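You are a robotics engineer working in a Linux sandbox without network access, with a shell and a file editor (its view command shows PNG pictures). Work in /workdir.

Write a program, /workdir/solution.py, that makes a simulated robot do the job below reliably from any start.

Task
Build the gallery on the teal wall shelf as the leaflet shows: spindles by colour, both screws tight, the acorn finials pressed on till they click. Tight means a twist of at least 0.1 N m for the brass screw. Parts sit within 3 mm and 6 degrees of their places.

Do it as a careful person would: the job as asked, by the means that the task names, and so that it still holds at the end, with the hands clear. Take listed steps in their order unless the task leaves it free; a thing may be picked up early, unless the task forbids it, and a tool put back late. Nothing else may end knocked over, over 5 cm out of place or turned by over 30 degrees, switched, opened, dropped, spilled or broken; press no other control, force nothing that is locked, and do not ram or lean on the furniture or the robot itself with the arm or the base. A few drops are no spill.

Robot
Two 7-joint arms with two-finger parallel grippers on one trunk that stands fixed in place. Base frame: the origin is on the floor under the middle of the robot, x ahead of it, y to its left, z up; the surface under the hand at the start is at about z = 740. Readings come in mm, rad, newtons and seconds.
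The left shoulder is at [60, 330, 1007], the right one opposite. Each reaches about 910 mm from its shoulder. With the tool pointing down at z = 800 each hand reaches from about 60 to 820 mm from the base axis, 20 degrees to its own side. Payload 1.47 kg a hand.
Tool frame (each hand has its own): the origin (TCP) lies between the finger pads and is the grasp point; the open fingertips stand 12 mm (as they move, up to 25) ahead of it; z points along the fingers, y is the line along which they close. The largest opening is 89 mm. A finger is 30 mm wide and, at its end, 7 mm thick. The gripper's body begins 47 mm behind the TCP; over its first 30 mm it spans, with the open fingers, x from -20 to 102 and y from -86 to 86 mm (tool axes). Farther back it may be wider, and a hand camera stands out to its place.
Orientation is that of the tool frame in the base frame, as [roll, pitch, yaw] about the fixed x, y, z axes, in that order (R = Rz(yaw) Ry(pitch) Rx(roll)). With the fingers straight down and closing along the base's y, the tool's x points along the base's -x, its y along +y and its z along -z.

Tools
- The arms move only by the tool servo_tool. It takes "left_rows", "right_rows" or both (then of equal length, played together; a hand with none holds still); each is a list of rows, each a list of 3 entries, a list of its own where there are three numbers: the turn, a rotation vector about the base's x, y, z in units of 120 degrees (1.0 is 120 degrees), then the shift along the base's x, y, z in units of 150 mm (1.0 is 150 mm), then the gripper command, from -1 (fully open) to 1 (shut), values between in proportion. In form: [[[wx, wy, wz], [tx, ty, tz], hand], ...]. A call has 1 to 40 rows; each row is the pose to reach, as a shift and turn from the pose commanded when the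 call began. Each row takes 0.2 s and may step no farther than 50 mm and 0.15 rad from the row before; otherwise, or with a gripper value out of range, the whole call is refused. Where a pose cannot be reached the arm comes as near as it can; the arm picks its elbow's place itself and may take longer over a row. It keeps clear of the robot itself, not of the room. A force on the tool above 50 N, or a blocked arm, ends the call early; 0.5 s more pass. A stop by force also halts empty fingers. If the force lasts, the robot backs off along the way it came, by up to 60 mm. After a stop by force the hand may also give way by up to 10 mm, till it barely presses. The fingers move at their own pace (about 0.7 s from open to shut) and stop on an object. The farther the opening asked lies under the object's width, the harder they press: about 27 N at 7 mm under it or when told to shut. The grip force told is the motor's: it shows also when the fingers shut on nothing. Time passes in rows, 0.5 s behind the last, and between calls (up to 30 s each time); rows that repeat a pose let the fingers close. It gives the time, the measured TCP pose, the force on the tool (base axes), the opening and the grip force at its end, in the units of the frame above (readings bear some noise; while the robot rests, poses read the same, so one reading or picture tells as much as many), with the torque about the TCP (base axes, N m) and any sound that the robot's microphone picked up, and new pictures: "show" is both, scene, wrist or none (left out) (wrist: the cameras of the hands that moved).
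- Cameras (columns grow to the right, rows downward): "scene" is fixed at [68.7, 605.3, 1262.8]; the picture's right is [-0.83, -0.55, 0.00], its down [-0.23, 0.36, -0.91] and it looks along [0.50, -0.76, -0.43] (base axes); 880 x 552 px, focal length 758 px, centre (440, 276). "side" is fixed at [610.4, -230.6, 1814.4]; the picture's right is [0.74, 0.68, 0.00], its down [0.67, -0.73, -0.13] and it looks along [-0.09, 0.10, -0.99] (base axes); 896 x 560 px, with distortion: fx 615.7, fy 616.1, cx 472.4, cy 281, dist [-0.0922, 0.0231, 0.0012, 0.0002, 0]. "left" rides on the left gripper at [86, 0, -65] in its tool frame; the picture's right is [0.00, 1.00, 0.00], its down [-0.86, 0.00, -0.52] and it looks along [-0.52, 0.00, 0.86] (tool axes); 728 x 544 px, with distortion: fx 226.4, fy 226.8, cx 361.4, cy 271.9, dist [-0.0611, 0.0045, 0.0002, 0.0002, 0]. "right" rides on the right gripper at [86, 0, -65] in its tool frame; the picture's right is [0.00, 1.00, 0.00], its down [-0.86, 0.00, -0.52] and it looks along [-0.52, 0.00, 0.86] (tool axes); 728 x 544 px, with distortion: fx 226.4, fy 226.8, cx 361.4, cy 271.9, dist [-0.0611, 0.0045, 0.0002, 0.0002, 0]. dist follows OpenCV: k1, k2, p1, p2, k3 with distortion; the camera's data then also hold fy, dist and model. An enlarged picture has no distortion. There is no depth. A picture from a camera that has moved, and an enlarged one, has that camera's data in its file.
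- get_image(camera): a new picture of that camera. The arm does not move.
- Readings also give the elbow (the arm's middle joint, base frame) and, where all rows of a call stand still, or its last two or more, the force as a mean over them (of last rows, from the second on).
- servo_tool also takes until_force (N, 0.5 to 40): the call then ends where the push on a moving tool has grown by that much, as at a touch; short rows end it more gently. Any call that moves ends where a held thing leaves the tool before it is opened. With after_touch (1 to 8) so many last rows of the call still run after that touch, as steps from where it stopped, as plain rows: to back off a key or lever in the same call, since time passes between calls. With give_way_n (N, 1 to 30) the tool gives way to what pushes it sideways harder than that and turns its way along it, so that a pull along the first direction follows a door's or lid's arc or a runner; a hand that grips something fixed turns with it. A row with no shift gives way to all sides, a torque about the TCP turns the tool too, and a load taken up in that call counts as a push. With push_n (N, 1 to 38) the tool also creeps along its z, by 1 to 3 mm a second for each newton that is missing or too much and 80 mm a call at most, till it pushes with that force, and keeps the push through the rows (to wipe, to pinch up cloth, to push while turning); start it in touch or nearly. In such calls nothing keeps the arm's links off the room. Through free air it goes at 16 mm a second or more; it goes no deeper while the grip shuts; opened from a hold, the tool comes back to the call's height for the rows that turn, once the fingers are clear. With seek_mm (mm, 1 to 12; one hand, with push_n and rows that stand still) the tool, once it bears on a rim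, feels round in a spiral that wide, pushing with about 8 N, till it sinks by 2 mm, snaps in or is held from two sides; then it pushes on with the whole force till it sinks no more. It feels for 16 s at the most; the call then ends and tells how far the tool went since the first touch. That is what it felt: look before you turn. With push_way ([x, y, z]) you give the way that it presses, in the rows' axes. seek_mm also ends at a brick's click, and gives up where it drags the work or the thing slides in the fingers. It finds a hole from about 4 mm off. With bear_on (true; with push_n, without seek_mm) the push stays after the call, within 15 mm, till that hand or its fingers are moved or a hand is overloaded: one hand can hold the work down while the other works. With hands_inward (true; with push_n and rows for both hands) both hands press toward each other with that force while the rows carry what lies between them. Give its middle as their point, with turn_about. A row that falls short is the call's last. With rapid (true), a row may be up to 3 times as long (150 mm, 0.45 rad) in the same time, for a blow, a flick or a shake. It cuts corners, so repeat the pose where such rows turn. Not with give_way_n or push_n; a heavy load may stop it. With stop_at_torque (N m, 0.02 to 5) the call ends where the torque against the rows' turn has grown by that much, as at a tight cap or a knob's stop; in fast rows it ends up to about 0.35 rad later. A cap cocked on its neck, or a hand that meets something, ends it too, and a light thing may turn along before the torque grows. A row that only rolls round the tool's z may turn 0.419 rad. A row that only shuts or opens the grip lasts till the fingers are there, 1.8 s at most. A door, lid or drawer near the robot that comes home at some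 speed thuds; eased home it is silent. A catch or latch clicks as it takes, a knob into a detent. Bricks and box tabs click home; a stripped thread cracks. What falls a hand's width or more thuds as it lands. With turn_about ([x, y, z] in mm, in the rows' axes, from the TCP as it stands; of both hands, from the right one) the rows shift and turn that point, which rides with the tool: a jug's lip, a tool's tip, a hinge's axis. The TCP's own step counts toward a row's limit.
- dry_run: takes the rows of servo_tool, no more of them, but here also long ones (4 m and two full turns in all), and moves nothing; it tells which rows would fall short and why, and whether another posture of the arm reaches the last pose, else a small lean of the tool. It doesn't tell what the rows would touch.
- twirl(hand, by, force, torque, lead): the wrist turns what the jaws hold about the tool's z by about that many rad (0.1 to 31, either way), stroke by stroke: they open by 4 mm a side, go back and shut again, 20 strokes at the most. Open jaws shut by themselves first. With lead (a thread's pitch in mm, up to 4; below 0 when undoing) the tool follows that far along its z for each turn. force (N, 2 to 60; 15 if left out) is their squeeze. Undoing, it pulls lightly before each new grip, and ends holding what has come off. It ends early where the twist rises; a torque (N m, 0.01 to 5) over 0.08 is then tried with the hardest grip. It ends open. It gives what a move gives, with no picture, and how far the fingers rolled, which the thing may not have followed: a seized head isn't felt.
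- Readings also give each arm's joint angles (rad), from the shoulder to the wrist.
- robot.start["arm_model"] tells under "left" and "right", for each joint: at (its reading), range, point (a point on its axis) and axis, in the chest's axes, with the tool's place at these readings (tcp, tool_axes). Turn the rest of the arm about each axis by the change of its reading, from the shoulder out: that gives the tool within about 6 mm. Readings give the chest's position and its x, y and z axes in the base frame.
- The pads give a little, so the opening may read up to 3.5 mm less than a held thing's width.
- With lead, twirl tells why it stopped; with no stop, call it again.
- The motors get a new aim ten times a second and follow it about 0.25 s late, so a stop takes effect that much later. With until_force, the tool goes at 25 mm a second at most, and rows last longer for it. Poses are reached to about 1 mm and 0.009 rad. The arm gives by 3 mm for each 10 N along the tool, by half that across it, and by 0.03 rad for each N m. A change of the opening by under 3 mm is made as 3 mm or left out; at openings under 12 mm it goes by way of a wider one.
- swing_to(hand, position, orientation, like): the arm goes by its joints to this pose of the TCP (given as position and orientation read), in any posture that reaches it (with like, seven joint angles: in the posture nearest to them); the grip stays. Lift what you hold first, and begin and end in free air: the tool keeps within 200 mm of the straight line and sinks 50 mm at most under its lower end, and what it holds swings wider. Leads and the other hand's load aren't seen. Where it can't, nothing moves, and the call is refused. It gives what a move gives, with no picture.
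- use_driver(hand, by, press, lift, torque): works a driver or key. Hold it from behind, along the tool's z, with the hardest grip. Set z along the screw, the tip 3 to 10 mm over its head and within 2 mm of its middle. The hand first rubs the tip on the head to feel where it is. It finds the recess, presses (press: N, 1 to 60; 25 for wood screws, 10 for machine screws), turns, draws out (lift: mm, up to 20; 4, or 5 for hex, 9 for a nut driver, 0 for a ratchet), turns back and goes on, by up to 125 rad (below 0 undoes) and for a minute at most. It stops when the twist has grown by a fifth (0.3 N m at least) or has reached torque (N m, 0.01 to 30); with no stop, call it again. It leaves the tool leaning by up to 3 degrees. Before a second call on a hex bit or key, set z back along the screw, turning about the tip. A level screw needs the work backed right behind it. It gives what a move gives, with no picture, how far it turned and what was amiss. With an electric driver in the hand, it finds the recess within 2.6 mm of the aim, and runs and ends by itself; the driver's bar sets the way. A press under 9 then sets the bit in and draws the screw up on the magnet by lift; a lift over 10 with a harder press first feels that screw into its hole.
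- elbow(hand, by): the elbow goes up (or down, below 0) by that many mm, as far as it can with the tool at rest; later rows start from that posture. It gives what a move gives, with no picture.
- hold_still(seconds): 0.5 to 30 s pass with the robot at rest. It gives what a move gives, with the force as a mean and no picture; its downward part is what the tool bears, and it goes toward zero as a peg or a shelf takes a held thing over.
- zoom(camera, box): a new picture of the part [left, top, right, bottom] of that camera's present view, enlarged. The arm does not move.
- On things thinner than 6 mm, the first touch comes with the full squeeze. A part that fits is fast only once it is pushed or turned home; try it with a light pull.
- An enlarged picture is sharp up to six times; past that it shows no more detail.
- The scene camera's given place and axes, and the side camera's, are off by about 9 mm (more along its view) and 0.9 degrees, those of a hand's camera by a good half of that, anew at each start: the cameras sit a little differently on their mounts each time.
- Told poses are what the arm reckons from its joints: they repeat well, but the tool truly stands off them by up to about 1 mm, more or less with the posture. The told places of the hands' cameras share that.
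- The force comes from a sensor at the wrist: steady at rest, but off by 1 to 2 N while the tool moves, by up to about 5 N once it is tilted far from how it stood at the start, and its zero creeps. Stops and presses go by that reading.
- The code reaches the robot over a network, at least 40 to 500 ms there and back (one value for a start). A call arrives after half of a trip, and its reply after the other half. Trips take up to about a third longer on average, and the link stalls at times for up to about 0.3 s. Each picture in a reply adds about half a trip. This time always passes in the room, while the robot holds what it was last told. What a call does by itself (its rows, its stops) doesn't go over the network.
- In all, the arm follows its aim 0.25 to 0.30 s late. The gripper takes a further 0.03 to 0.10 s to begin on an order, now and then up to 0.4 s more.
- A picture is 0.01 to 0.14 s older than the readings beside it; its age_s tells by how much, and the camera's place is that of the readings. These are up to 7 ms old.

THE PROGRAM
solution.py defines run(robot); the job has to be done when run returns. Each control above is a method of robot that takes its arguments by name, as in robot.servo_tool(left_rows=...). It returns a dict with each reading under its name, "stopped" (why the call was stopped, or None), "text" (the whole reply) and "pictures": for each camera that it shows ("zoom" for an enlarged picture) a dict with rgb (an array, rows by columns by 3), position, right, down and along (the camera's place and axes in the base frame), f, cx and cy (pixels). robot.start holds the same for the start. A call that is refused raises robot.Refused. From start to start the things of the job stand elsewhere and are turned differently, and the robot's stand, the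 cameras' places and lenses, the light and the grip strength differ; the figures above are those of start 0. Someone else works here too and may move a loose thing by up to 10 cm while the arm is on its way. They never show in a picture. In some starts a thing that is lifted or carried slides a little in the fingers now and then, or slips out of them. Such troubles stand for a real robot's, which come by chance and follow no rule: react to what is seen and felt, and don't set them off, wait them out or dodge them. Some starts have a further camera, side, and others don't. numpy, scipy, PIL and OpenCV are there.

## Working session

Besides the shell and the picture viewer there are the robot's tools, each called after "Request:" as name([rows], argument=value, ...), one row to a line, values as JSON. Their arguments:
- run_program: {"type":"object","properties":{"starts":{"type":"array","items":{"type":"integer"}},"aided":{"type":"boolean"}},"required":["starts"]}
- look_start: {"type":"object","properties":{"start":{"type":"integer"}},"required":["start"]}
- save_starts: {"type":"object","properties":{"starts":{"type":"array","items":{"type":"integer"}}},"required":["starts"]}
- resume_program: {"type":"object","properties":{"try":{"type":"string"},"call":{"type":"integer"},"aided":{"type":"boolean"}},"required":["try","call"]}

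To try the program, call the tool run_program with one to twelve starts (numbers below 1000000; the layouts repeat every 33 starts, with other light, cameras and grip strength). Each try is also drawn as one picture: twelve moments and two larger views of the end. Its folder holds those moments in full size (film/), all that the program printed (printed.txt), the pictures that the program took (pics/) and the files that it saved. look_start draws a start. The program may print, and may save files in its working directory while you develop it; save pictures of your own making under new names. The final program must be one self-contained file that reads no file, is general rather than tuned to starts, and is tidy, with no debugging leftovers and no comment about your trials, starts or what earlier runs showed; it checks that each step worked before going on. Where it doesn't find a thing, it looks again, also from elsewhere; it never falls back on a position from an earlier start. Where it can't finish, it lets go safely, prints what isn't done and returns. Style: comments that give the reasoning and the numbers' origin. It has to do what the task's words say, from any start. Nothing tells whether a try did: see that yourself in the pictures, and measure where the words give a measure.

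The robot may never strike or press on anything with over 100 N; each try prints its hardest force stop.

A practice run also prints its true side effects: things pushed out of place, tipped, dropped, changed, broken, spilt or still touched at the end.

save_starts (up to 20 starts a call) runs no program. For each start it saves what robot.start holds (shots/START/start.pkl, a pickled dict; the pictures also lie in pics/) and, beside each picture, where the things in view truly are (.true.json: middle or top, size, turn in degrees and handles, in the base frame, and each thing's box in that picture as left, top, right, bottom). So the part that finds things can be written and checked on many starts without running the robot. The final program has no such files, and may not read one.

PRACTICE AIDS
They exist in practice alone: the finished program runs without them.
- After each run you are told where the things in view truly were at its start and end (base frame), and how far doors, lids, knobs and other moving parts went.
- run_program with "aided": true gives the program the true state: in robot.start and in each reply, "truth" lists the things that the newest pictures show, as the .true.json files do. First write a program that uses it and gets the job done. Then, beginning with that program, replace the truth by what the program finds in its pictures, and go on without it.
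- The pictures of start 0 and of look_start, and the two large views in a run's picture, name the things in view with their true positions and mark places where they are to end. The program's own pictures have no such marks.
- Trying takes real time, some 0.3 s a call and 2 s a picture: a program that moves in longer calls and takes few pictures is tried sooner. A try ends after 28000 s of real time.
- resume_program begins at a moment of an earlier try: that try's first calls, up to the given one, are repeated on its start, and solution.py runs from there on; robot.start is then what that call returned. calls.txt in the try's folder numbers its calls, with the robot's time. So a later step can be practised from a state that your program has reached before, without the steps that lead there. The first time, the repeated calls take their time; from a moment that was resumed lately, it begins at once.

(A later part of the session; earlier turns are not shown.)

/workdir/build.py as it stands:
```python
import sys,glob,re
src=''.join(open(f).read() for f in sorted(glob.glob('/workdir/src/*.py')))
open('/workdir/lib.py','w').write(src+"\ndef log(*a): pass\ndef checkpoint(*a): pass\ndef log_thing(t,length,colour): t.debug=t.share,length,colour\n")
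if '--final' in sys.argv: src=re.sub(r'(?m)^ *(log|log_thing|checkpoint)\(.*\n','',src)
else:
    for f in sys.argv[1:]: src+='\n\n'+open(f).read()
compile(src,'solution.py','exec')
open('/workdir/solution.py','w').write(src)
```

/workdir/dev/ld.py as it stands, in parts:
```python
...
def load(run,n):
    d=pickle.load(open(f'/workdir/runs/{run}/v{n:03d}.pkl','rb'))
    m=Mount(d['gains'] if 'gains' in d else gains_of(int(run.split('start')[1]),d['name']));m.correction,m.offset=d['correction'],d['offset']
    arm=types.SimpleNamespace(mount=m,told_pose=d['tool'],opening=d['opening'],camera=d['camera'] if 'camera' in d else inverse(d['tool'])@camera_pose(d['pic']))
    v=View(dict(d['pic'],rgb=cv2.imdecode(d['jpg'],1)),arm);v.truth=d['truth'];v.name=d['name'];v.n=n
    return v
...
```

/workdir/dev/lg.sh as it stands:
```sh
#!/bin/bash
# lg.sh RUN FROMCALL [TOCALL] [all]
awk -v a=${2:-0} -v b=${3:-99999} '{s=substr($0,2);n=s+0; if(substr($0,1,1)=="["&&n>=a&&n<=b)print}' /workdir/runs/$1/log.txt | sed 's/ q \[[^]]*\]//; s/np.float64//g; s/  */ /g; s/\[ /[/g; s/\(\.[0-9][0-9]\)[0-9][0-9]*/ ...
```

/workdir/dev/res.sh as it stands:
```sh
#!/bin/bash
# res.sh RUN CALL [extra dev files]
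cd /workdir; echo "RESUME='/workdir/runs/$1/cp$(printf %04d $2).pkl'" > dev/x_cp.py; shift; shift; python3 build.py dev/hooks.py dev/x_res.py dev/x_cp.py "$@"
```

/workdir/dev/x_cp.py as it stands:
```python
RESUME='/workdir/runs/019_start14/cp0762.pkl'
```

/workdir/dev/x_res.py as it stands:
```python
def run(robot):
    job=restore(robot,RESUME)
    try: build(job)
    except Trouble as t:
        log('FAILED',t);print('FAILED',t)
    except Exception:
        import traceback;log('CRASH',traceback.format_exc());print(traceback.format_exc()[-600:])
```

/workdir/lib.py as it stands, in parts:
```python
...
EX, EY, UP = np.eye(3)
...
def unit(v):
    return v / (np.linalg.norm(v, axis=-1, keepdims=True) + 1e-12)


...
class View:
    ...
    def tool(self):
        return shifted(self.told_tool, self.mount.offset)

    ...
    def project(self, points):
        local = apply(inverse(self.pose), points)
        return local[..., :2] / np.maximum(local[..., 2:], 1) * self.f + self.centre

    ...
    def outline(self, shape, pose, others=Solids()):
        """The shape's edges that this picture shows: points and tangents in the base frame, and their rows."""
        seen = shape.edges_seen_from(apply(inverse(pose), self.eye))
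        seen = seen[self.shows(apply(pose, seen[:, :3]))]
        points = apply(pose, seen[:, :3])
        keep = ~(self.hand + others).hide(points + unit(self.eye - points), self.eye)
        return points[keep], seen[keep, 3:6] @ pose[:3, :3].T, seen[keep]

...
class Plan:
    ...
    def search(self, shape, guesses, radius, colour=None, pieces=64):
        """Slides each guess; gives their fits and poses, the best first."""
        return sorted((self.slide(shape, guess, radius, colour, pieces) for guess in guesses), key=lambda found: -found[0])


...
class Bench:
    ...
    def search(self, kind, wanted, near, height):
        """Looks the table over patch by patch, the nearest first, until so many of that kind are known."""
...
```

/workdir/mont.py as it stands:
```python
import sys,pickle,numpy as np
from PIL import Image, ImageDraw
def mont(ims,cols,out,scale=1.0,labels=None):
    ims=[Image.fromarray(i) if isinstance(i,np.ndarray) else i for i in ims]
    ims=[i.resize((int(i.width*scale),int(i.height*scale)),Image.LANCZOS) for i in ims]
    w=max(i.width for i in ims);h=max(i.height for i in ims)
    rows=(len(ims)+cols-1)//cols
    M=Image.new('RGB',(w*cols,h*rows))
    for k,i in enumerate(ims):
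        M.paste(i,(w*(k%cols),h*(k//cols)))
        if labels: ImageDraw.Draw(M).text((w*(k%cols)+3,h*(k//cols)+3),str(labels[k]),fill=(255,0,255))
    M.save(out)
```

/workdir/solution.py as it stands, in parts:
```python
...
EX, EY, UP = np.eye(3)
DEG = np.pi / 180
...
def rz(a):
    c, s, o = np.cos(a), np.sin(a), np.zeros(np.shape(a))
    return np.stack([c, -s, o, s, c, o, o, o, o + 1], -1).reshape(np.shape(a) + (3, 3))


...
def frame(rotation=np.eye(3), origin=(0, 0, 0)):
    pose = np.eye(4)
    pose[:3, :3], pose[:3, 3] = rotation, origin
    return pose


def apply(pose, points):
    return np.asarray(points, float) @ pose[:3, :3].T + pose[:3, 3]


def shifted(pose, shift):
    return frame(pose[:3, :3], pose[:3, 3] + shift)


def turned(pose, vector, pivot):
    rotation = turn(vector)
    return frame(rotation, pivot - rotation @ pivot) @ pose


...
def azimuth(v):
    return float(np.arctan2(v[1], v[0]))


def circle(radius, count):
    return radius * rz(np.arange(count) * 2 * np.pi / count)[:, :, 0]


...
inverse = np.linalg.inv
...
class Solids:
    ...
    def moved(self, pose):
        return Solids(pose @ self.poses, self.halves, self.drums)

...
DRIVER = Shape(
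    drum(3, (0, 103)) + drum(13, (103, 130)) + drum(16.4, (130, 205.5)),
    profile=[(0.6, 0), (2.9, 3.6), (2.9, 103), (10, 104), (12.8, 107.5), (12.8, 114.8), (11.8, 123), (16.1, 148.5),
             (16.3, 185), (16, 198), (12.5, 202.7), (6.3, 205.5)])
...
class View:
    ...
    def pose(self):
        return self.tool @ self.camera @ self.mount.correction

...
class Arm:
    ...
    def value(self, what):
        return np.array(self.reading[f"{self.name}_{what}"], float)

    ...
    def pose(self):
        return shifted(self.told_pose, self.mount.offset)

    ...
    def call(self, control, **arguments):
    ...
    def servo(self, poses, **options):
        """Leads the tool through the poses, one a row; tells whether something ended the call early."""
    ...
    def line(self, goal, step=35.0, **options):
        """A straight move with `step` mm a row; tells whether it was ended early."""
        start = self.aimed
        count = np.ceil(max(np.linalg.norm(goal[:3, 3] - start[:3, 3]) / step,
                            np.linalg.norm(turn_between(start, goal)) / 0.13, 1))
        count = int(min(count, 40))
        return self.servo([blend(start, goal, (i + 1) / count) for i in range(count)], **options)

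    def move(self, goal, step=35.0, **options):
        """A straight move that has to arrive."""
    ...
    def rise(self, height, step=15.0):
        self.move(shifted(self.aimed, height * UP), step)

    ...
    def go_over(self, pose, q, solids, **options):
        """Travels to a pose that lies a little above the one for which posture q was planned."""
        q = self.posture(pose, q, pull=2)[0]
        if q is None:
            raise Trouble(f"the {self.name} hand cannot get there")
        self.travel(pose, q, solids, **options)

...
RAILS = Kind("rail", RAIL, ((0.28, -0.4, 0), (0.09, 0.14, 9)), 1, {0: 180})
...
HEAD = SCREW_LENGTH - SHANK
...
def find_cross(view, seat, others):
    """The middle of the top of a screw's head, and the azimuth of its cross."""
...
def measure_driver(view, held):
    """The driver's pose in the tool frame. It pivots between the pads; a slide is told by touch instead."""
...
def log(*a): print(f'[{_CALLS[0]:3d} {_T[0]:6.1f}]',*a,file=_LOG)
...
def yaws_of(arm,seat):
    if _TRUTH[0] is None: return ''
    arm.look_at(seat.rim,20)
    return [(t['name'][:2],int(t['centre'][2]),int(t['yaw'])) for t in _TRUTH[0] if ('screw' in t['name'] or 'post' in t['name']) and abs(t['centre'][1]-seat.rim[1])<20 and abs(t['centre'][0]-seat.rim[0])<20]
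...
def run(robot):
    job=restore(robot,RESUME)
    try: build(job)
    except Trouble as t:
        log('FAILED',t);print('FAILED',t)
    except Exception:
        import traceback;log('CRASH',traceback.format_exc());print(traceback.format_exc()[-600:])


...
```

```bash
cd /workdir; W=200 dev/lg.sh 020_start14 762 2000 | grep -v -E "^[0-9]+ (r|l) sv [0-9]+ \{'until" | cut -c1-170 | head -150
```

```text
764 CHECKPOINT 764 15 cpu 1
770 inspect screwdriver [722.25 -369.02 765.5 ] [0.01 -1. -0. ] [0.53 465.42 1. ] moved [0.53 -0.14 0.02]
770 plan right Hold 1.7 [723.02 -421.27 776.16] yaw -89 tilt -0 45 -> [608.36 -212.83 856.49] yaw -60 tilt 90
774 approach [722.25 -369.01 765.36] [0.01 -1. 0. ] 0.49 0.61
774 TROUBLE the screwdriver is not under the fingers
774 CHECKPOINT 774 15 cpu 2
779 inspect screwdriver [722.02 -369.18 765.37] [0.02 -1. 0. ] [0.55 466.27 1. ] moved [-0.23 -0.16 0.01]
779 plan right Hold 1.7 [722.85 -421.37 776.29] yaw -89 tilt 0 45 -> [608.36 -212.83 856.49] yaw -60 tilt 90
783 approach [721.98 -369.24 765.13] [0.01 -1. 0.01] 0.45 0.61
783 TROUBLE the screwdriver is not under the fingers
783 CHECKPOINT 783 15 cpu 4
788 inspect screwdriver [722.31 -369.26 765.14] [0.01 -1. 0.01] [0.56 466.89 1. ] moved [0.33 -0.02 0. ]
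788 plan right Hold 1.7 [723.04 -421.42 776.25] yaw -89 tilt 0 45 -> [608.36 -212.83 856.49] yaw -60 tilt 90
792 approach [722.25 -369.18 765.28] [0.01 -1. 0.01] 0.45 0.47
792 TROUBLE the screwdriver is not under the fingers
792 CHECKPOINT 792 15 cpu 5
797 inspect screwdriver [722.55 -369.44 765.3 ] [0.02 -1. 0.01] [0.54 465.18 1. ] moved [0.3 -0.26 0.02]
797 plan right Hold 1.7 [723.34 -421.61 776.33] yaw -89 tilt 0 45 -> [608.36 -212.83 856.49] yaw -60 tilt 90
801 approach [722.59 -369.47 765.45] [0.02 -1. 0.05] 0.44 4.25
801 TROUBLE the screwdriver is not under the fingers
801 CHECKPOINT 801 15 cpu 6
806 inspect screwdriver [722.48 -369.46 765.42] [0.01 -1. 0.05] [0.56 467.5 1. ] moved [-0.11 0.02 -0.02]
806 plan right Hold 1.6 [723.23 -421.72 778.45] yaw -89 tilt -0 45 -> [608.36 -212.83 856.49] yaw 90 tilt 87
810 approach [722.42 -369.33 765.15] [0.01 -1. 0.03] 0.48 1.92
810 TROUBLE the screwdriver is not under the fingers
810 CHECKPOINT 810 15 cpu 7
815 inspect screwdriver [723.35 -363.06 762.06] [-0. -1. 0.05] [0.8 467.89 1. ] moved [0.93 6.27 -3.09]
815 plan right Hold 1.6 [723.22 -415.23 775.49] yaw -90 tilt 0 45 -> [608.36 -212.83 856.49] yaw 90 tilt 87
819 approach [723.33 -363.28 761.12] [-0. -1. 0.06] 0.92 1.19
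821 picked [-154.95 0.09 20.24] [1. 0. -0.05] [-0.5 -0.4 0. ]
822 swing 1.8 318 45 [0.85 0.25 -0.21 2.14 -1.62 1.38 2.39]
826 driver 0.68 [-154.93 0.14 20.58] [1. -0. -0.06]
826 head 0.95 [-0.26 -0.66 -0. ]
826 swing 2.2 -16 45 [-0.49 -0.03 0.97 2.44 -2.18 1.02 2.59]
829 driver 0.61 [-154.88 0.41 21.07] [1. -0. -0.06]
829 head 0.92 [0.12 -1.01 -0. ]
831 tip at [0.05 -0.19 -2.65]
832 r sv 16 {'push_n': 8, 'push_way': [0, 0, -1], 'stop_at_torque': 0.25} p [601.1 -205. 1011.5] yaw -50 tilt 87 w 33.1 28.6 F [-0.7 -0.6 1.2] T [-0.02 0.01 0.1 ] STOP13 
832 swung STOP13 the torque grew by the amount asked; the commanded pose is now the measured one [0.15 -1.43 -3.77] [-0.02 0.01 0.1 ] [-0.7 -0.6 1.2]
836 lifted [0.05 0.03 0.04] [-0.1 -0.3 -0.6] [('sq', 796, 177), ('br', 845, -124)]
839 driver 0.72 [-155.04 -0.29 17.88] [1. 0. -0.04]
839 head 0.98 [-0.03 -0.8 -0. ]
841 TURNED 12.22 12.22 True [('sq', 796, 177), ('br', 845, -124)]
841 swing 1.7 18 45 [0.65 0.25 0.09 2.1 -2.53 0.84 2.69]
844 driver 0.64 [-155. -0.38 18.78] [1. 0. -0.05]
844 head 0.91 [0.89 -1.03 -0. ]
844 swing 3.7 57 45 [0.2 0.63 0.19 2.02 -0.72 -1.06 0.23]
845 REFUSED swing_to swing_to was refused: it found no way there; nothing moved
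846 REFUSED swing_to swing_to was refused: it found no way there; nothing moved
848 REFUSED swing_to swing_to was refused: it found no way there; nothing moved
848 REFUSED swing_to swing_to was refused: it found no way there; nothing moved
854 driver 0.66 [-155.09 -0.16 16.37] [1. 0. -0.03]
854 head 0.93 [1.4 -0.72 -0. ]
856 tip at [-0.15 -0.55 -1.05]
857 r sv 16 {'push_n': 8, 'push_way': [0, 0, -1], 'stop_at_torque': 0.25} p [599.1 51. 1011.5] yaw 35 tilt 89 w 33.1 27.9 F [-1. 0.2 0.7] T [0.08 -0.03 -0.03] STOP9 the t
857 swung STOP9 the torque grew by the amount asked; the commanded pose is now the measured one [1.51 0.37 -3.4 ] [0.08 -0.03 -0.03] [-1. 0.2 0.7]
861 lifted [0.02 -0.01 -0.08] [-0.8 0.1 -0.9] [('sq', 796, 176), ('br', 845, 139)]
864 driver 0.68 [-155.13 -0.88 14.5 ] [1. 0.01 -0.02]
864 head 0.90 [1.03 -1.09 -0. ]
866 TURNED 1.92 1.92 True [('sq', 796, 176), ('br', 845, 139)]
866 swing 3.5 55 45 [0.48 0.63 -0.12 2.01 -0.62 -1.17 0.33]
869 driver 0.70 [-155.17 -0.67 11.58] [1. 0.01 -0. ]
869 head 0.94 [1.17 -1.15 -0. ]
871 tip at [1.1 -0.4 -0.68]
872 r sv 16 {'push_n': 8, 'push_way': [0, 0, -1], 'stop_at_torque': 0.25} p [598.6 54.1 1013.8] yaw 9 tilt 90 w 33.1 27.3 F [-1.3 -1.2 7.6] T [-0.11 0.02 0.06] 
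872 swung None [2.2 -0.02 -0.77] [-0.11 0.02 0.06] [-1.3 -1.2 7.6]
876 lifted [-0.03 -0.14 0.02] [0. -0.6 2.1] [('sq', 796, 176), ('br', 845, 139)]
880 driver 0.70 [-155.13 -0.63 14.62] [1. 0. -0.02]
880 head 0.86 [0.62 -0.93 -0. ]
882 TURNED -3.71 -1.78 False [('sq', 796, 176), ('br', 845, 139)]
882 swing 2.1 -1 45 [0.83 0.36 0.05 1.98 -2.05 1.11 2.44]
884 REFUSED swing_to swing_to was refused: it found no way there; nothing moved
889 driver 0.75 [-155.11 -0.44 15.19] [1. 0. -0.03]
889 head 0.94 [0.84 -0.83 -0. ]
891 tip at [1.02 -0.3 -2.73]
892 r sv 16 {'push_n': 8, 'push_way': [0, 0, -1], 'stop_at_torque': 0.25} p [602. 63.8 1011.1] yaw -47 tilt 89 w 33.1 28.1 F [-1.2 -1.4 7.3] T [-0.17 0.13 0.01] 
892 swung None [1.49 -1.34 -3.78] [-0.17 0.13 0.01] [-1.2 -1.4 7.3]
896 lifted [-0.06 -0.02 0.03] [0.4 -1.1 1.2] [('sq', 797, 176), ('br', 845, 144)]
900 driver 0.75 [-155.13 0.24 14.25] [1. -0. -0.02]
900 head 0.91 [0.54 -0.67 -0. ]
902 TURNED -0.26 -2.05 False [('sq', 796, 176), ('br', 845, 144)]
902 swing 2.6 119 45 [0.06 1.03 0.32 0.98 1.2 1.69 -1.98]
903 REFUSED swing_to swing_to was refused: it found no way there; nothing moved
905 REFUSED swing_to swing_to was refused: it found no way there; nothing moved
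910 driver 0.72 [-155.13 -0.31 14.39] [1. 0. -0.02]
910 head 0.86 [1.43 -0.67 -0. ]
912 tip at [-0.64 0.76 -2.58]
913 r sv 16 {'push_n': 8, 'push_way': [0, 0, -1], 'stop_at_torque': 0.25} p [605.8 47.3 1012.2] yaw 73 tilt 89 w 33.1 28.2 F [-1.8 0.2 7.3] T [0.12 0.04 -0.17] 
913 swung None [1.02 2.27 -2.6 ] [0.12 0.04 -0.17] [-1.8 0.2 7.3]
917 lifted [0.18 -0.06 -0.16] [-0.9 0.8 0.8] [('sq', 796, 176), ('br', 845, 144)]
921 driver 0.76 [-155.14 -0.27 13.84] [1. 0. -0.02]
921 head 0.92 [1.3 -0.7 -0.01]
923 TURNED 5.56 3.51 False [('sq', 796, 176), ('br', 845, 144)]
923 swing 1.9 113 45 [0.19 0.89 0.02 1.18 1.45 1.71 -2.08]
926 driver 0.73 [-155.11 -0.44 15.04] [1. 0. -0.03]
926 head 0.86 [1.55 -0.6 -0. ]
928 tip at [-1.16 1.56 -2.77]
929 r sv 16 {'push_n': 8, 'push_way': [0, 0, -1], 'stop_at_torque': 0.25} p [604.7 46.5 1012.1] yaw 67 tilt 89 w 33.1 28.1 F [-1.3 0.1 6.6] T [0.12 -0.03 -0.15] 
929 swung None [0.61 1.53 -2.7 ] [0.12 -0.03 -0.15] [-1.3 0.1 6.6]
933 lifted [0.27 -0.04 -0.13] [-0.8 0.9 2.2] [('sq', 796, 176), ('br', 845, 144)]
937 driver 0.75 [-155.13 0. 14.05] [1. 0. -0.02]
937 head 0.89 [1.46 -0.82 -0. ]
939 TURNED -5.46 -1.95 False [('sq', 796, 176), ('br', 845, 144)]
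939 swing 3.9 59 45 [0.14 0.67 0.24 1.98 -0.78 -1.07 0.23]
946 driver 0.67 [-155.16 0.11 11.53] [1. 0. -0.]
946 head 0.93 [1.3 -1.06 -0. ]
948 tip at [0.45 0.58 -0.94]
949 r sv 16 {'push_n': 8, 'push_way': [0, 0, -1], 'stop_at_torque': 0.25} p [598.2 54.6 1013.3] yaw 13 tilt 90 w 33.1 27.5 F [-1.1 -0.1 7. ] T [0.02 0.04 -0.01] 
949 swung None [1.05 1.22 -1.29] [0.02 0.04 -0.01] [-1.1 -0.1 7. ]
953 lifted [0.04 -0.03 0.01] [-0.3 -0.1 2.8] [('sq', 796, 176), ('br', 845, 144)]
957 driver 0.70 [-155.11 -1.11 14.64] [1. 0.01 -0.02]
957 head 0.88 [1.31 -0.82 -0.01]
959 TURNED -0.88 -2.83 False [('sq', 796, 176), ('br', 845, 144)]
965 peck 0 [0.5 -0.2 0. ] [-0.5 0. -0.1]
967 TROUBLE the screwdriver does not turn a screw
967 CHECKPOINT 967 15 cpu 30
972 inspect screwdriver [723.37 -362.96 763.8 ] [-0.01 -1. 0.02] [0.79 470.26 1. ] moved [-0.94 0.45 -0.04]
972 plan right Hold 1.7 [722.84 -415.13 775.67] yaw -91 tilt 0 45 -> [607.79 57.17 856.49] yaw 75 tilt 89
976 approach [723.36 -362.96 762.41] [-0.01 -1. 0.04] 0.85 3.27
976 plan right Hold 1.7 [722.85 -415.1 775.24] yaw -91 tilt 0 45 -> [607.79 57.17 856.49] yaw 90 tilt 88
980 approach [723.34 -363.01 761.26] [-0.01 -1. 0.06] 0.89 2.80
980 plan right Hold 1.7 [722.83 -415.12 774.93] yaw -91 tilt 0 45 -> [607.79 57.17 856.49] yaw 0 tilt 87
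984 approach [723.35 -363. 760.87] [-0.01 -1. 0.06] 0.92 0.98
986 picked [-154.84 1.22 19.85] [1. -0. -0.06] [-0.4 0. 0.4]
987 swing 1.8 18 45 [0.65 0.25 0.1 2.08 -2.45 0.84 2.64]
992 driver 0.72 [-154.76 1.38 20.97] [1. -0.01 -0.07]
992 head 0.92 [0.94 -0.86 -0. ]
992 swing 3.6 58 45 [0.27 0.61 0.11 2.02 -0.7 -1.05 0.28]
993 REFUSED swing_to swing_to was refused: it found no way there; nothing moved
994 REFUSED swing_to swing_to was refused: it found no way there; nothing moved
996 REFUSED swing_to swing_to was refused: it found no way there; nothing moved
996 REFUSED swing_to swing_to was refused: it found no way there; nothing moved
1002 driver 0.68 [-155.04 1.43 14.86] [1. -0.01 -0.03]
1002 head 0.78 [0.58 -0.47 -0. ]
1004 tip at [0.01 0.7 -0.55]
1005 r sv 16 {'push_n': 8, 'push_way': [0, 0, -1], 'stop_at_torque': 0.25} p [597.1 56.1 1013.9] yaw 10 tilt 89 w 33.1 27.8 F [-1.3 -0.1 8.7] T [-0.02 -0.02 -0.07] 
1005 swung None [0.44 1.18 -0.9 ] [-0.02 -0.02 -0.07] [-1.3 -0.1 8.7]
1009 lifted [0.21 -0.06 0. ] [0.1 1.3 -1.9] [('sq', 797, 176), ('br', 846, 144)]
1013 driver 0.66 [-154.72 -0.16 21.37] [1. 0. -0.07]
1013 head 0.88 [0.96 -1.18 -0.01]
1015 TURNED -1.40 -1.40 False [('sq', 796, 176), ('br', 845, 144)]
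1015 swing 2.2 -0 45 [0.79 0.36 0.09 1.96 -2. 1.09 2.39]
1017 REFUSED swing_to swing_to was refused: it found no way there; nothing moved
1022 driver 0.77 [-154.68 0.09 21.69] [1. -0. -0.07]
1022 head 0.95 [0.81 -0.93 -0. ]
1024 tip at [1.53 -0.14 -2.6 ]
1025 r sv 16 {'push_n': 8, 'push_way': [0, 0, -1], 'stop_at_torque': 0.25} p [602.3 63.6 1011.8] yaw -48 tilt 86 w 33.1 28.6 F [-0.3 -1.3 7.8] T [-0.19 0.04 0.01] 
1025 swung None [1.14 -0.54 -3.5 ] [-0.19 0.04 0.01] [-0.3 -1.3 7.8]
1029 lifted [-0.03 0. 0.01] [0.2 -0.6 1.1] [('sq', 797, 176), ('br', 845, 144)]
1033 driver 0.72 [-154.65 0.65 21.84] [1. -0. -0.08]
```

```bash
cd /workdir/dev; cat t_v.py; python3 t_v.py 3 0.62 020_start14:829,854,864,869,880,889
```

```text
from ld import *
from mont import mont
import sys,re
ims=[];lab=[]
for a in sys.argv[3:]:
    run,calls=a.split(':');txt=open(f'/workdir/runs/{run}/log.txt').read()
    for c in calls.split(','):
        n=int(re.search(r'\[ *%s +[0-9.]+\] view (\d+)'%c,txt).group(1));ims.append(load(run,n).rgb);lab.append(f'{c} v{n}')
mont(ims,int(sys.argv[1]),'/workdir/pics/m.png',float(sys.argv[2]),lab)
```

View /workdir/pics/m.png

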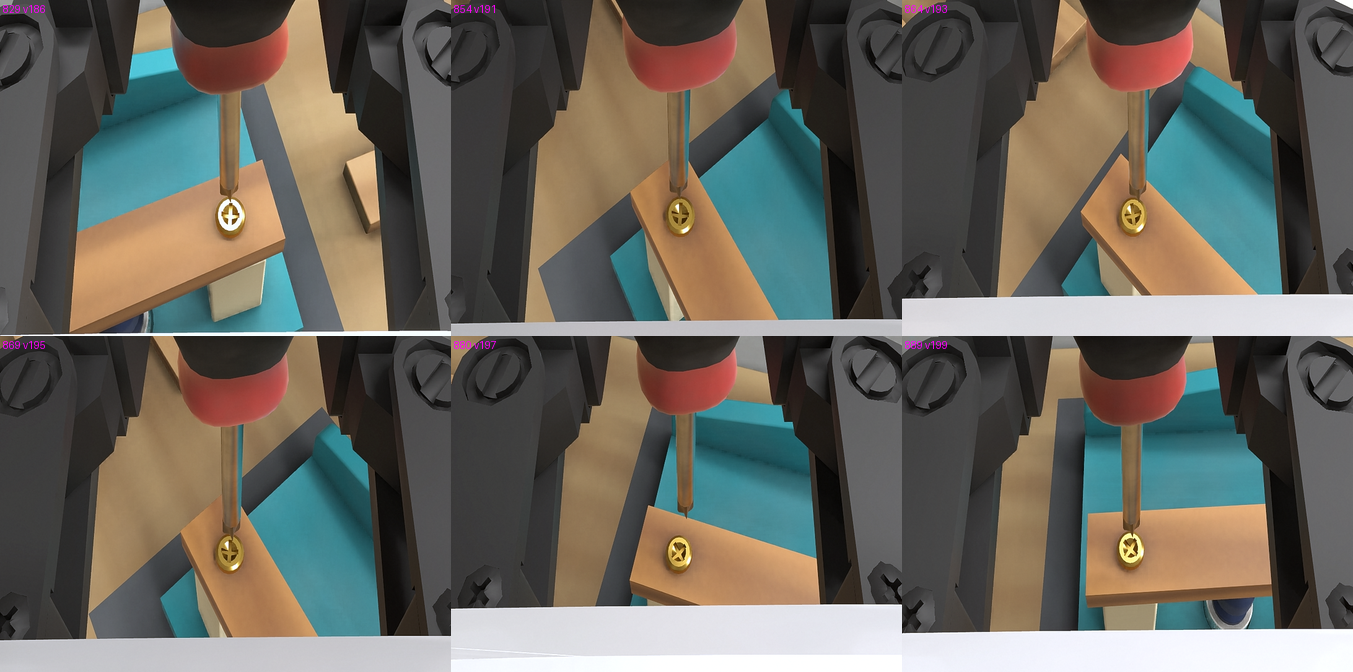

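```bash
cd /workdir; cat > dev/x_tq.py <<'E'
def tighten(bench, errand, seat):
    arm, solids = errand.arm, bench.world.solids()
    rail = next(thing for thing in bench.world.things if thing.kind is RAILS)
    hover = 20.0
    def with_tip_at(point, angle):
        return frame(rz(angle), point) @ inverse(errand.held)
    def look():
        view = arm.look(np.vstack([apply(arm.pose @ errand.held, [(0, 0, 0), (0, 0, 118)]), seat.rim + circle(25, 8)]))
        errand.held = measure_driver(view, errand.held)
        return find_cross(view, seat, rail.solids + DRIVER.solids.moved(view.tool @ errand.held))
    def swing(by, lift=0.0, **options):
        start, count = arm.aimed, int(abs(by) / 0.05) + 1
        tip = (start @ errand.held)[:3, 3]
        return arm.servo([shifted(turned(start, by * share * UP, tip), lift * share * UP) for share in np.arange(1, count + 1) / count], **options)
    top=seat.rim+HEAD*UP
    a0=-16*DEG
    q=np.array([-0.49,-0.03,0.97,2.44,-2.18,1.02,2.59])
    arm.go_over(with_tip_at(top + hover * UP, a0), q, solids, insist=True)
    top,cross=look();log('CROSS',cross/DEG,yaws_of(arm,seat))
    arm.move(with_tip_at(top + 4 * UP, a0), 6)
    top,_=look()
    arm.move(with_tip_at(top + 3 * UP, a0), 6)
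    arm.line(with_tip_at(top - 12 * UP, a0), 2, until_force=4)
    arm.line(shifted(arm.aimed,-4*UP))
    def rec(tag):
        arm.call('hold_still',seconds=1.5);T=arm.value('ft_torque');F=arm.value('wrist_force')
        log('REC',tag,'az %.1f'%(azimuth(arm.pose[:3,2])/DEG),'tip',(arm.pose@errand.held)[:3,3]-top,'T',T,'F',F,yaws_of(arm,seat),arm.reading.get('heard'))
    rec('start')
    for by in [-4]*10+[3]*6+[-4]*5+[-5]*8+[3,3]:
        swing(by*DEG);rec(by)
    arm.rise(15,3);rec('up')
    raise SystemExit
E
dev/res.sh 020_start14 810 dev/x_tq.py; sed -i 's/except Exception:/except BaseException:/' solution.py; sed -n '803,808p' runs/020_start14/calls.txt; grep -c REFUSED <(W=100 dev/lg.sh 020_start14 762 810)
```

```text
803 1201.0 s hold_still
804 1201.2 s zoom
805 1202.9 s hold_still
806 1203.1 s zoom
807 1204.3 s servo_tool
808 1206.5 s servo_tool
0
```

Request:
resume_program(try="020_start14", call=810, aided=true)

```text
start 14: the program ran to its end; ended at 1469 s after 205 calls; force stops 0; side effects: none; picture: runs/021_start14/film.png
truly, at the start (base frame, mm): china ferrule middle [434.0, -418.0, 756.0], turned 138.0 degrees; blue spindle middle [515.0, 217.0, 796.0], turned -90.0 degrees; china ferrule middle [514.0, -389.0, 756.0], turned -10.0 degrees; orange spindle middle [585.0, 247.0, 796.0], turned -90.0 degrees; china ferrule middle [430.0, -150.0, 756.0], turned -123.0 degrees; yellow spindle middle [515.0, 272.0, 796.0], turned -90.0 degrees; china ferrule middle [462.0, -516.0, 747.0], turned 132.0 degrees; orange spindle middle [515.0, 162.0, 796.0], turned -90.0 degrees; china ferrule middle [421.0, -281.0, 756.0], turned 65.0 degrees; blue spindle middle [585.0, 192.0, 796.0], turned -90.0 degrees; oak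 gallery rail middle [491.0, -37.0, 757.0], turned 95.0 degrees; square post middle [619.0, 310.0, 791.0], turned 140.0 degrees; square post middle [765.0, -125.0, 782.0], turned 156.0 degrees; brass screw middle [546.0, -313.0, 753.0], turned -118.0 degrees; acorn finial middle [543.0, -449.0, 759.0], turned -173.0 degrees; brass screw middle [651.0, -385.0, 753.0], turned 18.0 degrees
truly, at the end (base frame, mm): china ferrule middle [610.0, 10.0, 773.0], turned -150.0 degrees; blue spindle middle [609.0, -166.0, 800.0], turned -41.0 degrees; china ferrule middle [609.0, -165.0, 773.0], turned 7.0 degrees; orange spindle middle [610.0, -34.0, 800.0], turned -134.0 degrees; china ferrule middle [609.0, -122.0, 773.0], turned -69.0 degrees; yellow spindle middle [609.0, -78.0, 800.0], turned -105.0 degrees; china ferrule middle [609.0, -34.0, 773.0], turned -35.0 degrees; orange spindle middle [609.0, -122.0, 800.0], turned -108.0 degrees; china ferrule middle [609.0, -78.0, 773.0], turned 170.0 degrees; blue spindle middle [609.0, 10.0, 800.0], turned -165.0 degrees; oak gallery rail middle [610.0, -78.0, 847.0], turned 90.0 degrees; square post middle [610.0, 57.0, 796.0], turned 177.0 degrees; square post middle [608.0, -213.0, 796.0], turned 175.0 degrees; brass screw middle [608.0, -213.0, 845.0], turned -173.0 degrees; acorn finial middle [543.0, -449.0, 759.0], turned -173.0 degrees; brass screw middle [610.0, 57.0, 845.0], turned 141.0 degrees
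Setback: the screwdriver is not under the fingers
Setback: the screwdriver is not under the fingers
Setback: the screwdriver is not under the fingers
Setback: the screwdriver is not under the fingers
in run
    try: build(job)
         ~~~~~^^^^^
  File "solution.py", line 2240, in build
    persist(bench, lambda: [seat for seat in step if not seat.fast], functools.partial(use_driver, bench))
    ~~~~~~~^^^^^^^^^^^^^^^^^^^^^^^^^^^^^^^^^^^^^^^^^^^^^^^^^^^^^^^^^^^^^^^^^^^^^^^^^^^^^^^^^^^^^^^^^^^^^^^
  File "solution.py", line 2176, in persist
    do(still_to_do(), setbacks)
    ~~^^^^^^^^^^^^^^^^^^^^^^^^^
  File "solution.py", line 2205, in use_driver
    tighten(bench, errand, seat)
    ~~~~~~~^^^^^^^^^^^^^^^^^^^^^
  File "solution.py", line 2346, in tighten
    raise SystemExit
SystemExit
```

```bash
cd /workdir; grep -E "REC|CROSS|heard|driver " runs/021_start14/log.txt | sed 's/  */ /g' | cut -c1-170
```

```text
[817 1215.6] inspect screwdriver [ 722.23 -369.49 765.13] [ 0.01 -1. 0.03] [ 0.54 469.66 1. ] moved [-0.19 -0.16 -0.02]
[821 1220.4] TROUBLE the screwdriver is not under the fingers
[826 1226.1] inspect screwdriver [ 722.05 -369.33 765.2 ] [ 0.01 -1. 0.02] [ 0.51 468.3 1. ] moved [-0.12 0.32 0.01]
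[830 1231.0] TROUBLE the screwdriver is not under the fingers
[835 1236.7] inspect screwdriver [ 722.38 -369.15 765.14] [ 0.01 -1. 0.01] [ 0.56 465.55 1. ] moved [0.48 0.23 0. ]
[839 1241.6] TROUBLE the screwdriver is not under the fingers
[844 1247.5] inspect screwdriver [ 722.41 -369.09 765.06] [ 0.01 -1. 0.01] [ 0.54 466.07 1. ] moved [0.18 0.09 0. ]
[848 1252.4] TROUBLE the screwdriver is not under the fingers
[853 1259.2] inspect screwdriver [ 723.2 -363.15 765.01] [-0. -1. 0.05] [ 0.74 467.43 1. ] moved [ 0.76 6.07 -0.08]
[867 1279.0] driver 0.56 [-153.57 -0.19 26.42] [ 0.99 0.01 -0.1 ]
[869 1281.0] CROSS -22.133378674215255 [('sq', 796, 177), ('br', 845, -111)]
[872 1283.9] driver 0.75 [-153.9 -0.45 22.31] [ 1. 0. -0.08]
[878 1291.7] REC start az -17.3 tip [ 1.85 -0.25 -2.95] T [-0.07 0.08 0.07] F [-1.1 -1. 6.6] [('sq', 796, 177), ('br', 845, -111)] None
[882 1296.6] REC -4 az -21.4 tip [ 2.06 -0.14 -2.94] T [-0.13 0.03 0.02] F [-0.8 -1. 6.4] [('sq', 796, 177), ('br', 845, -111)] None
[886 1301.6] REC -4 az -25.5 tip [ 1.57 -0.19 -3.77] T [-0.07 -0.02 0.03] F [-0.2 -0.8 4.2] [('sq', 796, 177), ('br', 845, -111)] None
[890 1306.6] REC -4 az -29.3 tip [ 1.58 0.28 -3.57] T [-0.11 0. 0.03] F [-0.4 -0.8 5. ] [('sq', 796, 177), ('br', 845, -111)] None
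[894 1311.5] REC -4 az -33.4 tip [ 1.15 0.31 -3.79] T [-0.08 0.02 0.05] F [-0.5 -0.9 5.5] [('sq', 796, 177), ('br', 845, -111)] None
[898 1316.5] REC -4 az -37.2 tip [ 1.1 0.41 -3.97] T [-0.11 -0.02 0.15] F [-0.2 -0.6 5. ] [('sq', 796, 177), ('br', 845, -112)] None
[902 1321.5] REC -4 az -41.0 tip [ 0.62 0.76 -3.69] T [-0.08 -0.02 0.22] F [-0.2 -1. 5.3] [('sq', 796, 177), ('br', 845, -116)] None
[906 1326.5] REC -4 az -44.8 tip [ 0.74 0.78 -3.79] T [-0.12 0.01 0.25] F [-0.7 -0.9 5.5] [('sq', 796, 177), ('br', 845, -120)] None
[910 1331.4] REC -4 az -49.1 tip [ 0.52 1.07 -3.83] T [-0.03 0.06 0.2 ] F [-0.4 -0.5 5.9] [('sq', 796, 177), ('br', 845, -124)] None
[914 1336.4] REC -4 az -53.0 tip [ 0.73 1. -3.87] T [-0.06 0.03 0.28] F [-0.9 -0.3 5.8] [('sq', 796, 176), ('br', 845, -128)] None
[918 1341.3] REC -4 az -57.1 tip [ 0.64 1.17 -3.99] T [-0.12 0.02 0.26] F [-0.5 -0.9 5.3] [('sq', 796, 176), ('br', 845, -132)] None
[922 1346.3] REC 3 az -54.6 tip [ 0.81 1.01 -3.98] T [-0.04 -0.06 0.06] F [-0.1 -0.2 5.6] [('sq', 796, 176), ('br', 845, -132)] None
[926 1351.3] REC 3 az -51.7 tip [ 0.9 1.14 -3.79] T [-0.08 0.07 0. ] F [-0.6 -0.3 5.1] [('sq', 796, 176), ('br', 845, -132)] None
[930 1356.2] REC 3 az -48.6 tip [ 0.77 0.95 -3.79] T [ 0. -0.01 0.02] F [0. 0. 5.6] [('sq', 796, 176), ('br', 845, -132)] None
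[934 1361.2] REC 3 az -45.5 tip [ 0.56 1.23 -3.81] T [-0.06 0.01 0.04] F [-0.7 -0.4 5.4] [('sq', 796, 176), ('br', 845, -132)] None
[938 1366.2] REC 3 az -43.0 tip [ 0.39 0.98 -4.12] T [ 0.02 -0.18 -0.14] F [0.7 0. 3.9] [('sq', 796, 176), ('br', 845, -130)] None
[942 1371.2] REC 3 az -39.8 tip [ 0.96 0.96 -4.1 ] T [-0.02 -0.03 -0.11] F [-0.1 -0.3 5.6] [('sq', 796, 176), ('br', 845, -127)] None
[946 1376.1] REC -4 az -43.5 tip [ 1. 0.87 -4.09] T [-0.05 -0.03 0.05] F [-0.4 -0.4 4.8] [('sq', 796, 176), ('br', 845, -127)] None
[950 1381.1] REC -4 az -47.4 tip [ 0.88 1.07 -3.82] T [-0.07 0.01 0.06] F [-0.4 -0.7 4.9] [('sq', 796, 176), ('br', 845, -127)] None
[954 1386.0] REC -4 az -51.2 tip [ 0.86 0.92 -3.69] T [ 0.01 -0.01 0.03] F [-0.1 0.1 5.5] [('sq', 796, 176), ('br', 845, -127)] None
[958 1391.0] REC -4 az -55.0 tip [ 0.78 1.12 -3.69] T [-0.09 0.01 0.26] F [-0.2 -0.7 5.9] [('sq', 796, 176), ('br', 845, -130)] None
[962 1396.0] REC -4 az -59.2 tip [ 0.75 1.28 -4.01] T [-0.07 0. 0.27] F [-0.2 -0.4 5.5] [('sq', 796, 176), ('br', 845, -134)] None
[966 1401.0] REC -5 az -64.1 tip [ 0.98 1.19 -3.79] T [-0.06 0.11 0.31] F [-0.9 -0.7 6.4] [('sq', 796, 176), ('br', 845, -139)] None
[970 1406.0] REC -5 az -68.6 tip [ 0.86 1.2 -3.82] T [-0.08 0.01 0.32] F [-0.4 -0.4 5.7] [('sq', 796, 176), ('br', 845, -144)] None
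[974 1411.0] REC -5 az -73.9 tip [ 0.99 1.12 -3.99] T [-0.01 0.09 0.32] F [-0.8 0.1 6. ] [('sq', 796, 176), ('br', 845, -149)] None
[978 1416.1] REC -5 az -78.9 tip [ 1.22 1.1 -3.89] T [-0.02 0.14 0.35] F [-1.1 -0.6 6.6] [('sq', 796, 176), ('br', 845, -154)] None
[982 1421.2] REC -5 az -84.0 tip [ 1.12 1.07 -3.89] T [-0.1 0.11 0.36] F [-0.8 -0.7 6.7] [('sq', 796, 176), ('br', 845, -159)] None
[986 1426.2] REC -5 az -88.9 tip [ 1.12 1.2 -3.73] T [-0.04 0.06 0.37] F [-0.6 -0.5 6.3] [('sq', 796, 176), ('br', 845, -164)] None
[990 1431.1] REC -5 az -93.7 tip [ 1.2 0.92 -4. ] T [0. 0.08 0.39] F [-0.6 -0.1 6.7] [('sq', 796, 176), ('br', 845, -169)] None
[994 1436.0] REC -5 az -98.8 tip [ 2.03 2.02 -3.83] T [0.08 0.19 0.42] F [-1.4 0.3 7.1] [('sq', 796, 175), ('br', 845, -174)] None
[998 1441.0] REC 3 az -96.5 tip [ 1.53 1.45 -3.95] T [0.04 0.09 0.02] F [-0.7 0.1 6.6] [('sq', 796, 175), ('br', 845, -174)] None
[1002 1445.9] REC 3 az -93.6 tip [ 1.59 1.22 -3.95] T [-0.08 0.05 0.03] F [-0.4 -0.3 6.3] [('sq', 796, 175), ('br', 845, -174)] None
[1006 1451.5] REC up az -93.6 tip [1.35 1.4 8.22] T [ 0.05 0. -0.01] F [ 0.1 0. -0.7] [('sq', 796, 175), ('br', 845, -174)] None
```

```bash
cd /workdir/dev; cat > t_tip.py <<'E'
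from ld import *
from mont import mont
import sys,re
ims=[];lab=[]
for a in sys.argv[1:]:
    run,calls=a.split(':');txt=open(f'/workdir/runs/{run}/log.txt').read()
    for c in calls.split(','):
        n=int(re.search(r'\[ *%s +[0-9.]+\] view (\d+)'%c,txt).group(1));v=load(run,n)
        m=re.search(r'\[ *%s +[0-9.]+\] driver \S+ \[([^]]*)\] \[([^]]*)\]'%c,txt);o=np.array(m[1].split(),float)
        ax=unit(np.array([0,0,10.])-o);held=frame(np.stack([unit(np.cross(EY,ax)),np.cross(ax,unit(np.cross(EY,ax))),ax],1),o)
        p=v.tool@held;c0=v.project(p[:3,3]);k=6;r=36
        x,y=int(c0[0])-r,int(c0[1])-r-8
        im=cv2.resize(v.rgb[y:y+2*r,x:x+2*r],None,fx=k,fy=k,interpolation=cv2.INTER_CUBIC)
        P,T,_=v.outline(DRIVER,p)
        for q in v.project(P): cv2.circle(im,tuple(((q-(x,y)+.5)*k).astype(int).tolist()),1,(255,0,0),-1)
        cv2.circle(im,tuple(((c0-(x,y)+.5)*k).astype(int).tolist()),2,(0,255,0),-1)
        ims.append(im);lab.append(f'{c} f{v.f:.0f}')
mont(ims,3,'/workdir/pics/m.png',1,lab)
E
python3 t_tip.py 020_start14:829,854,869,880,889 021_start14:872
```

```text
(no output)
```

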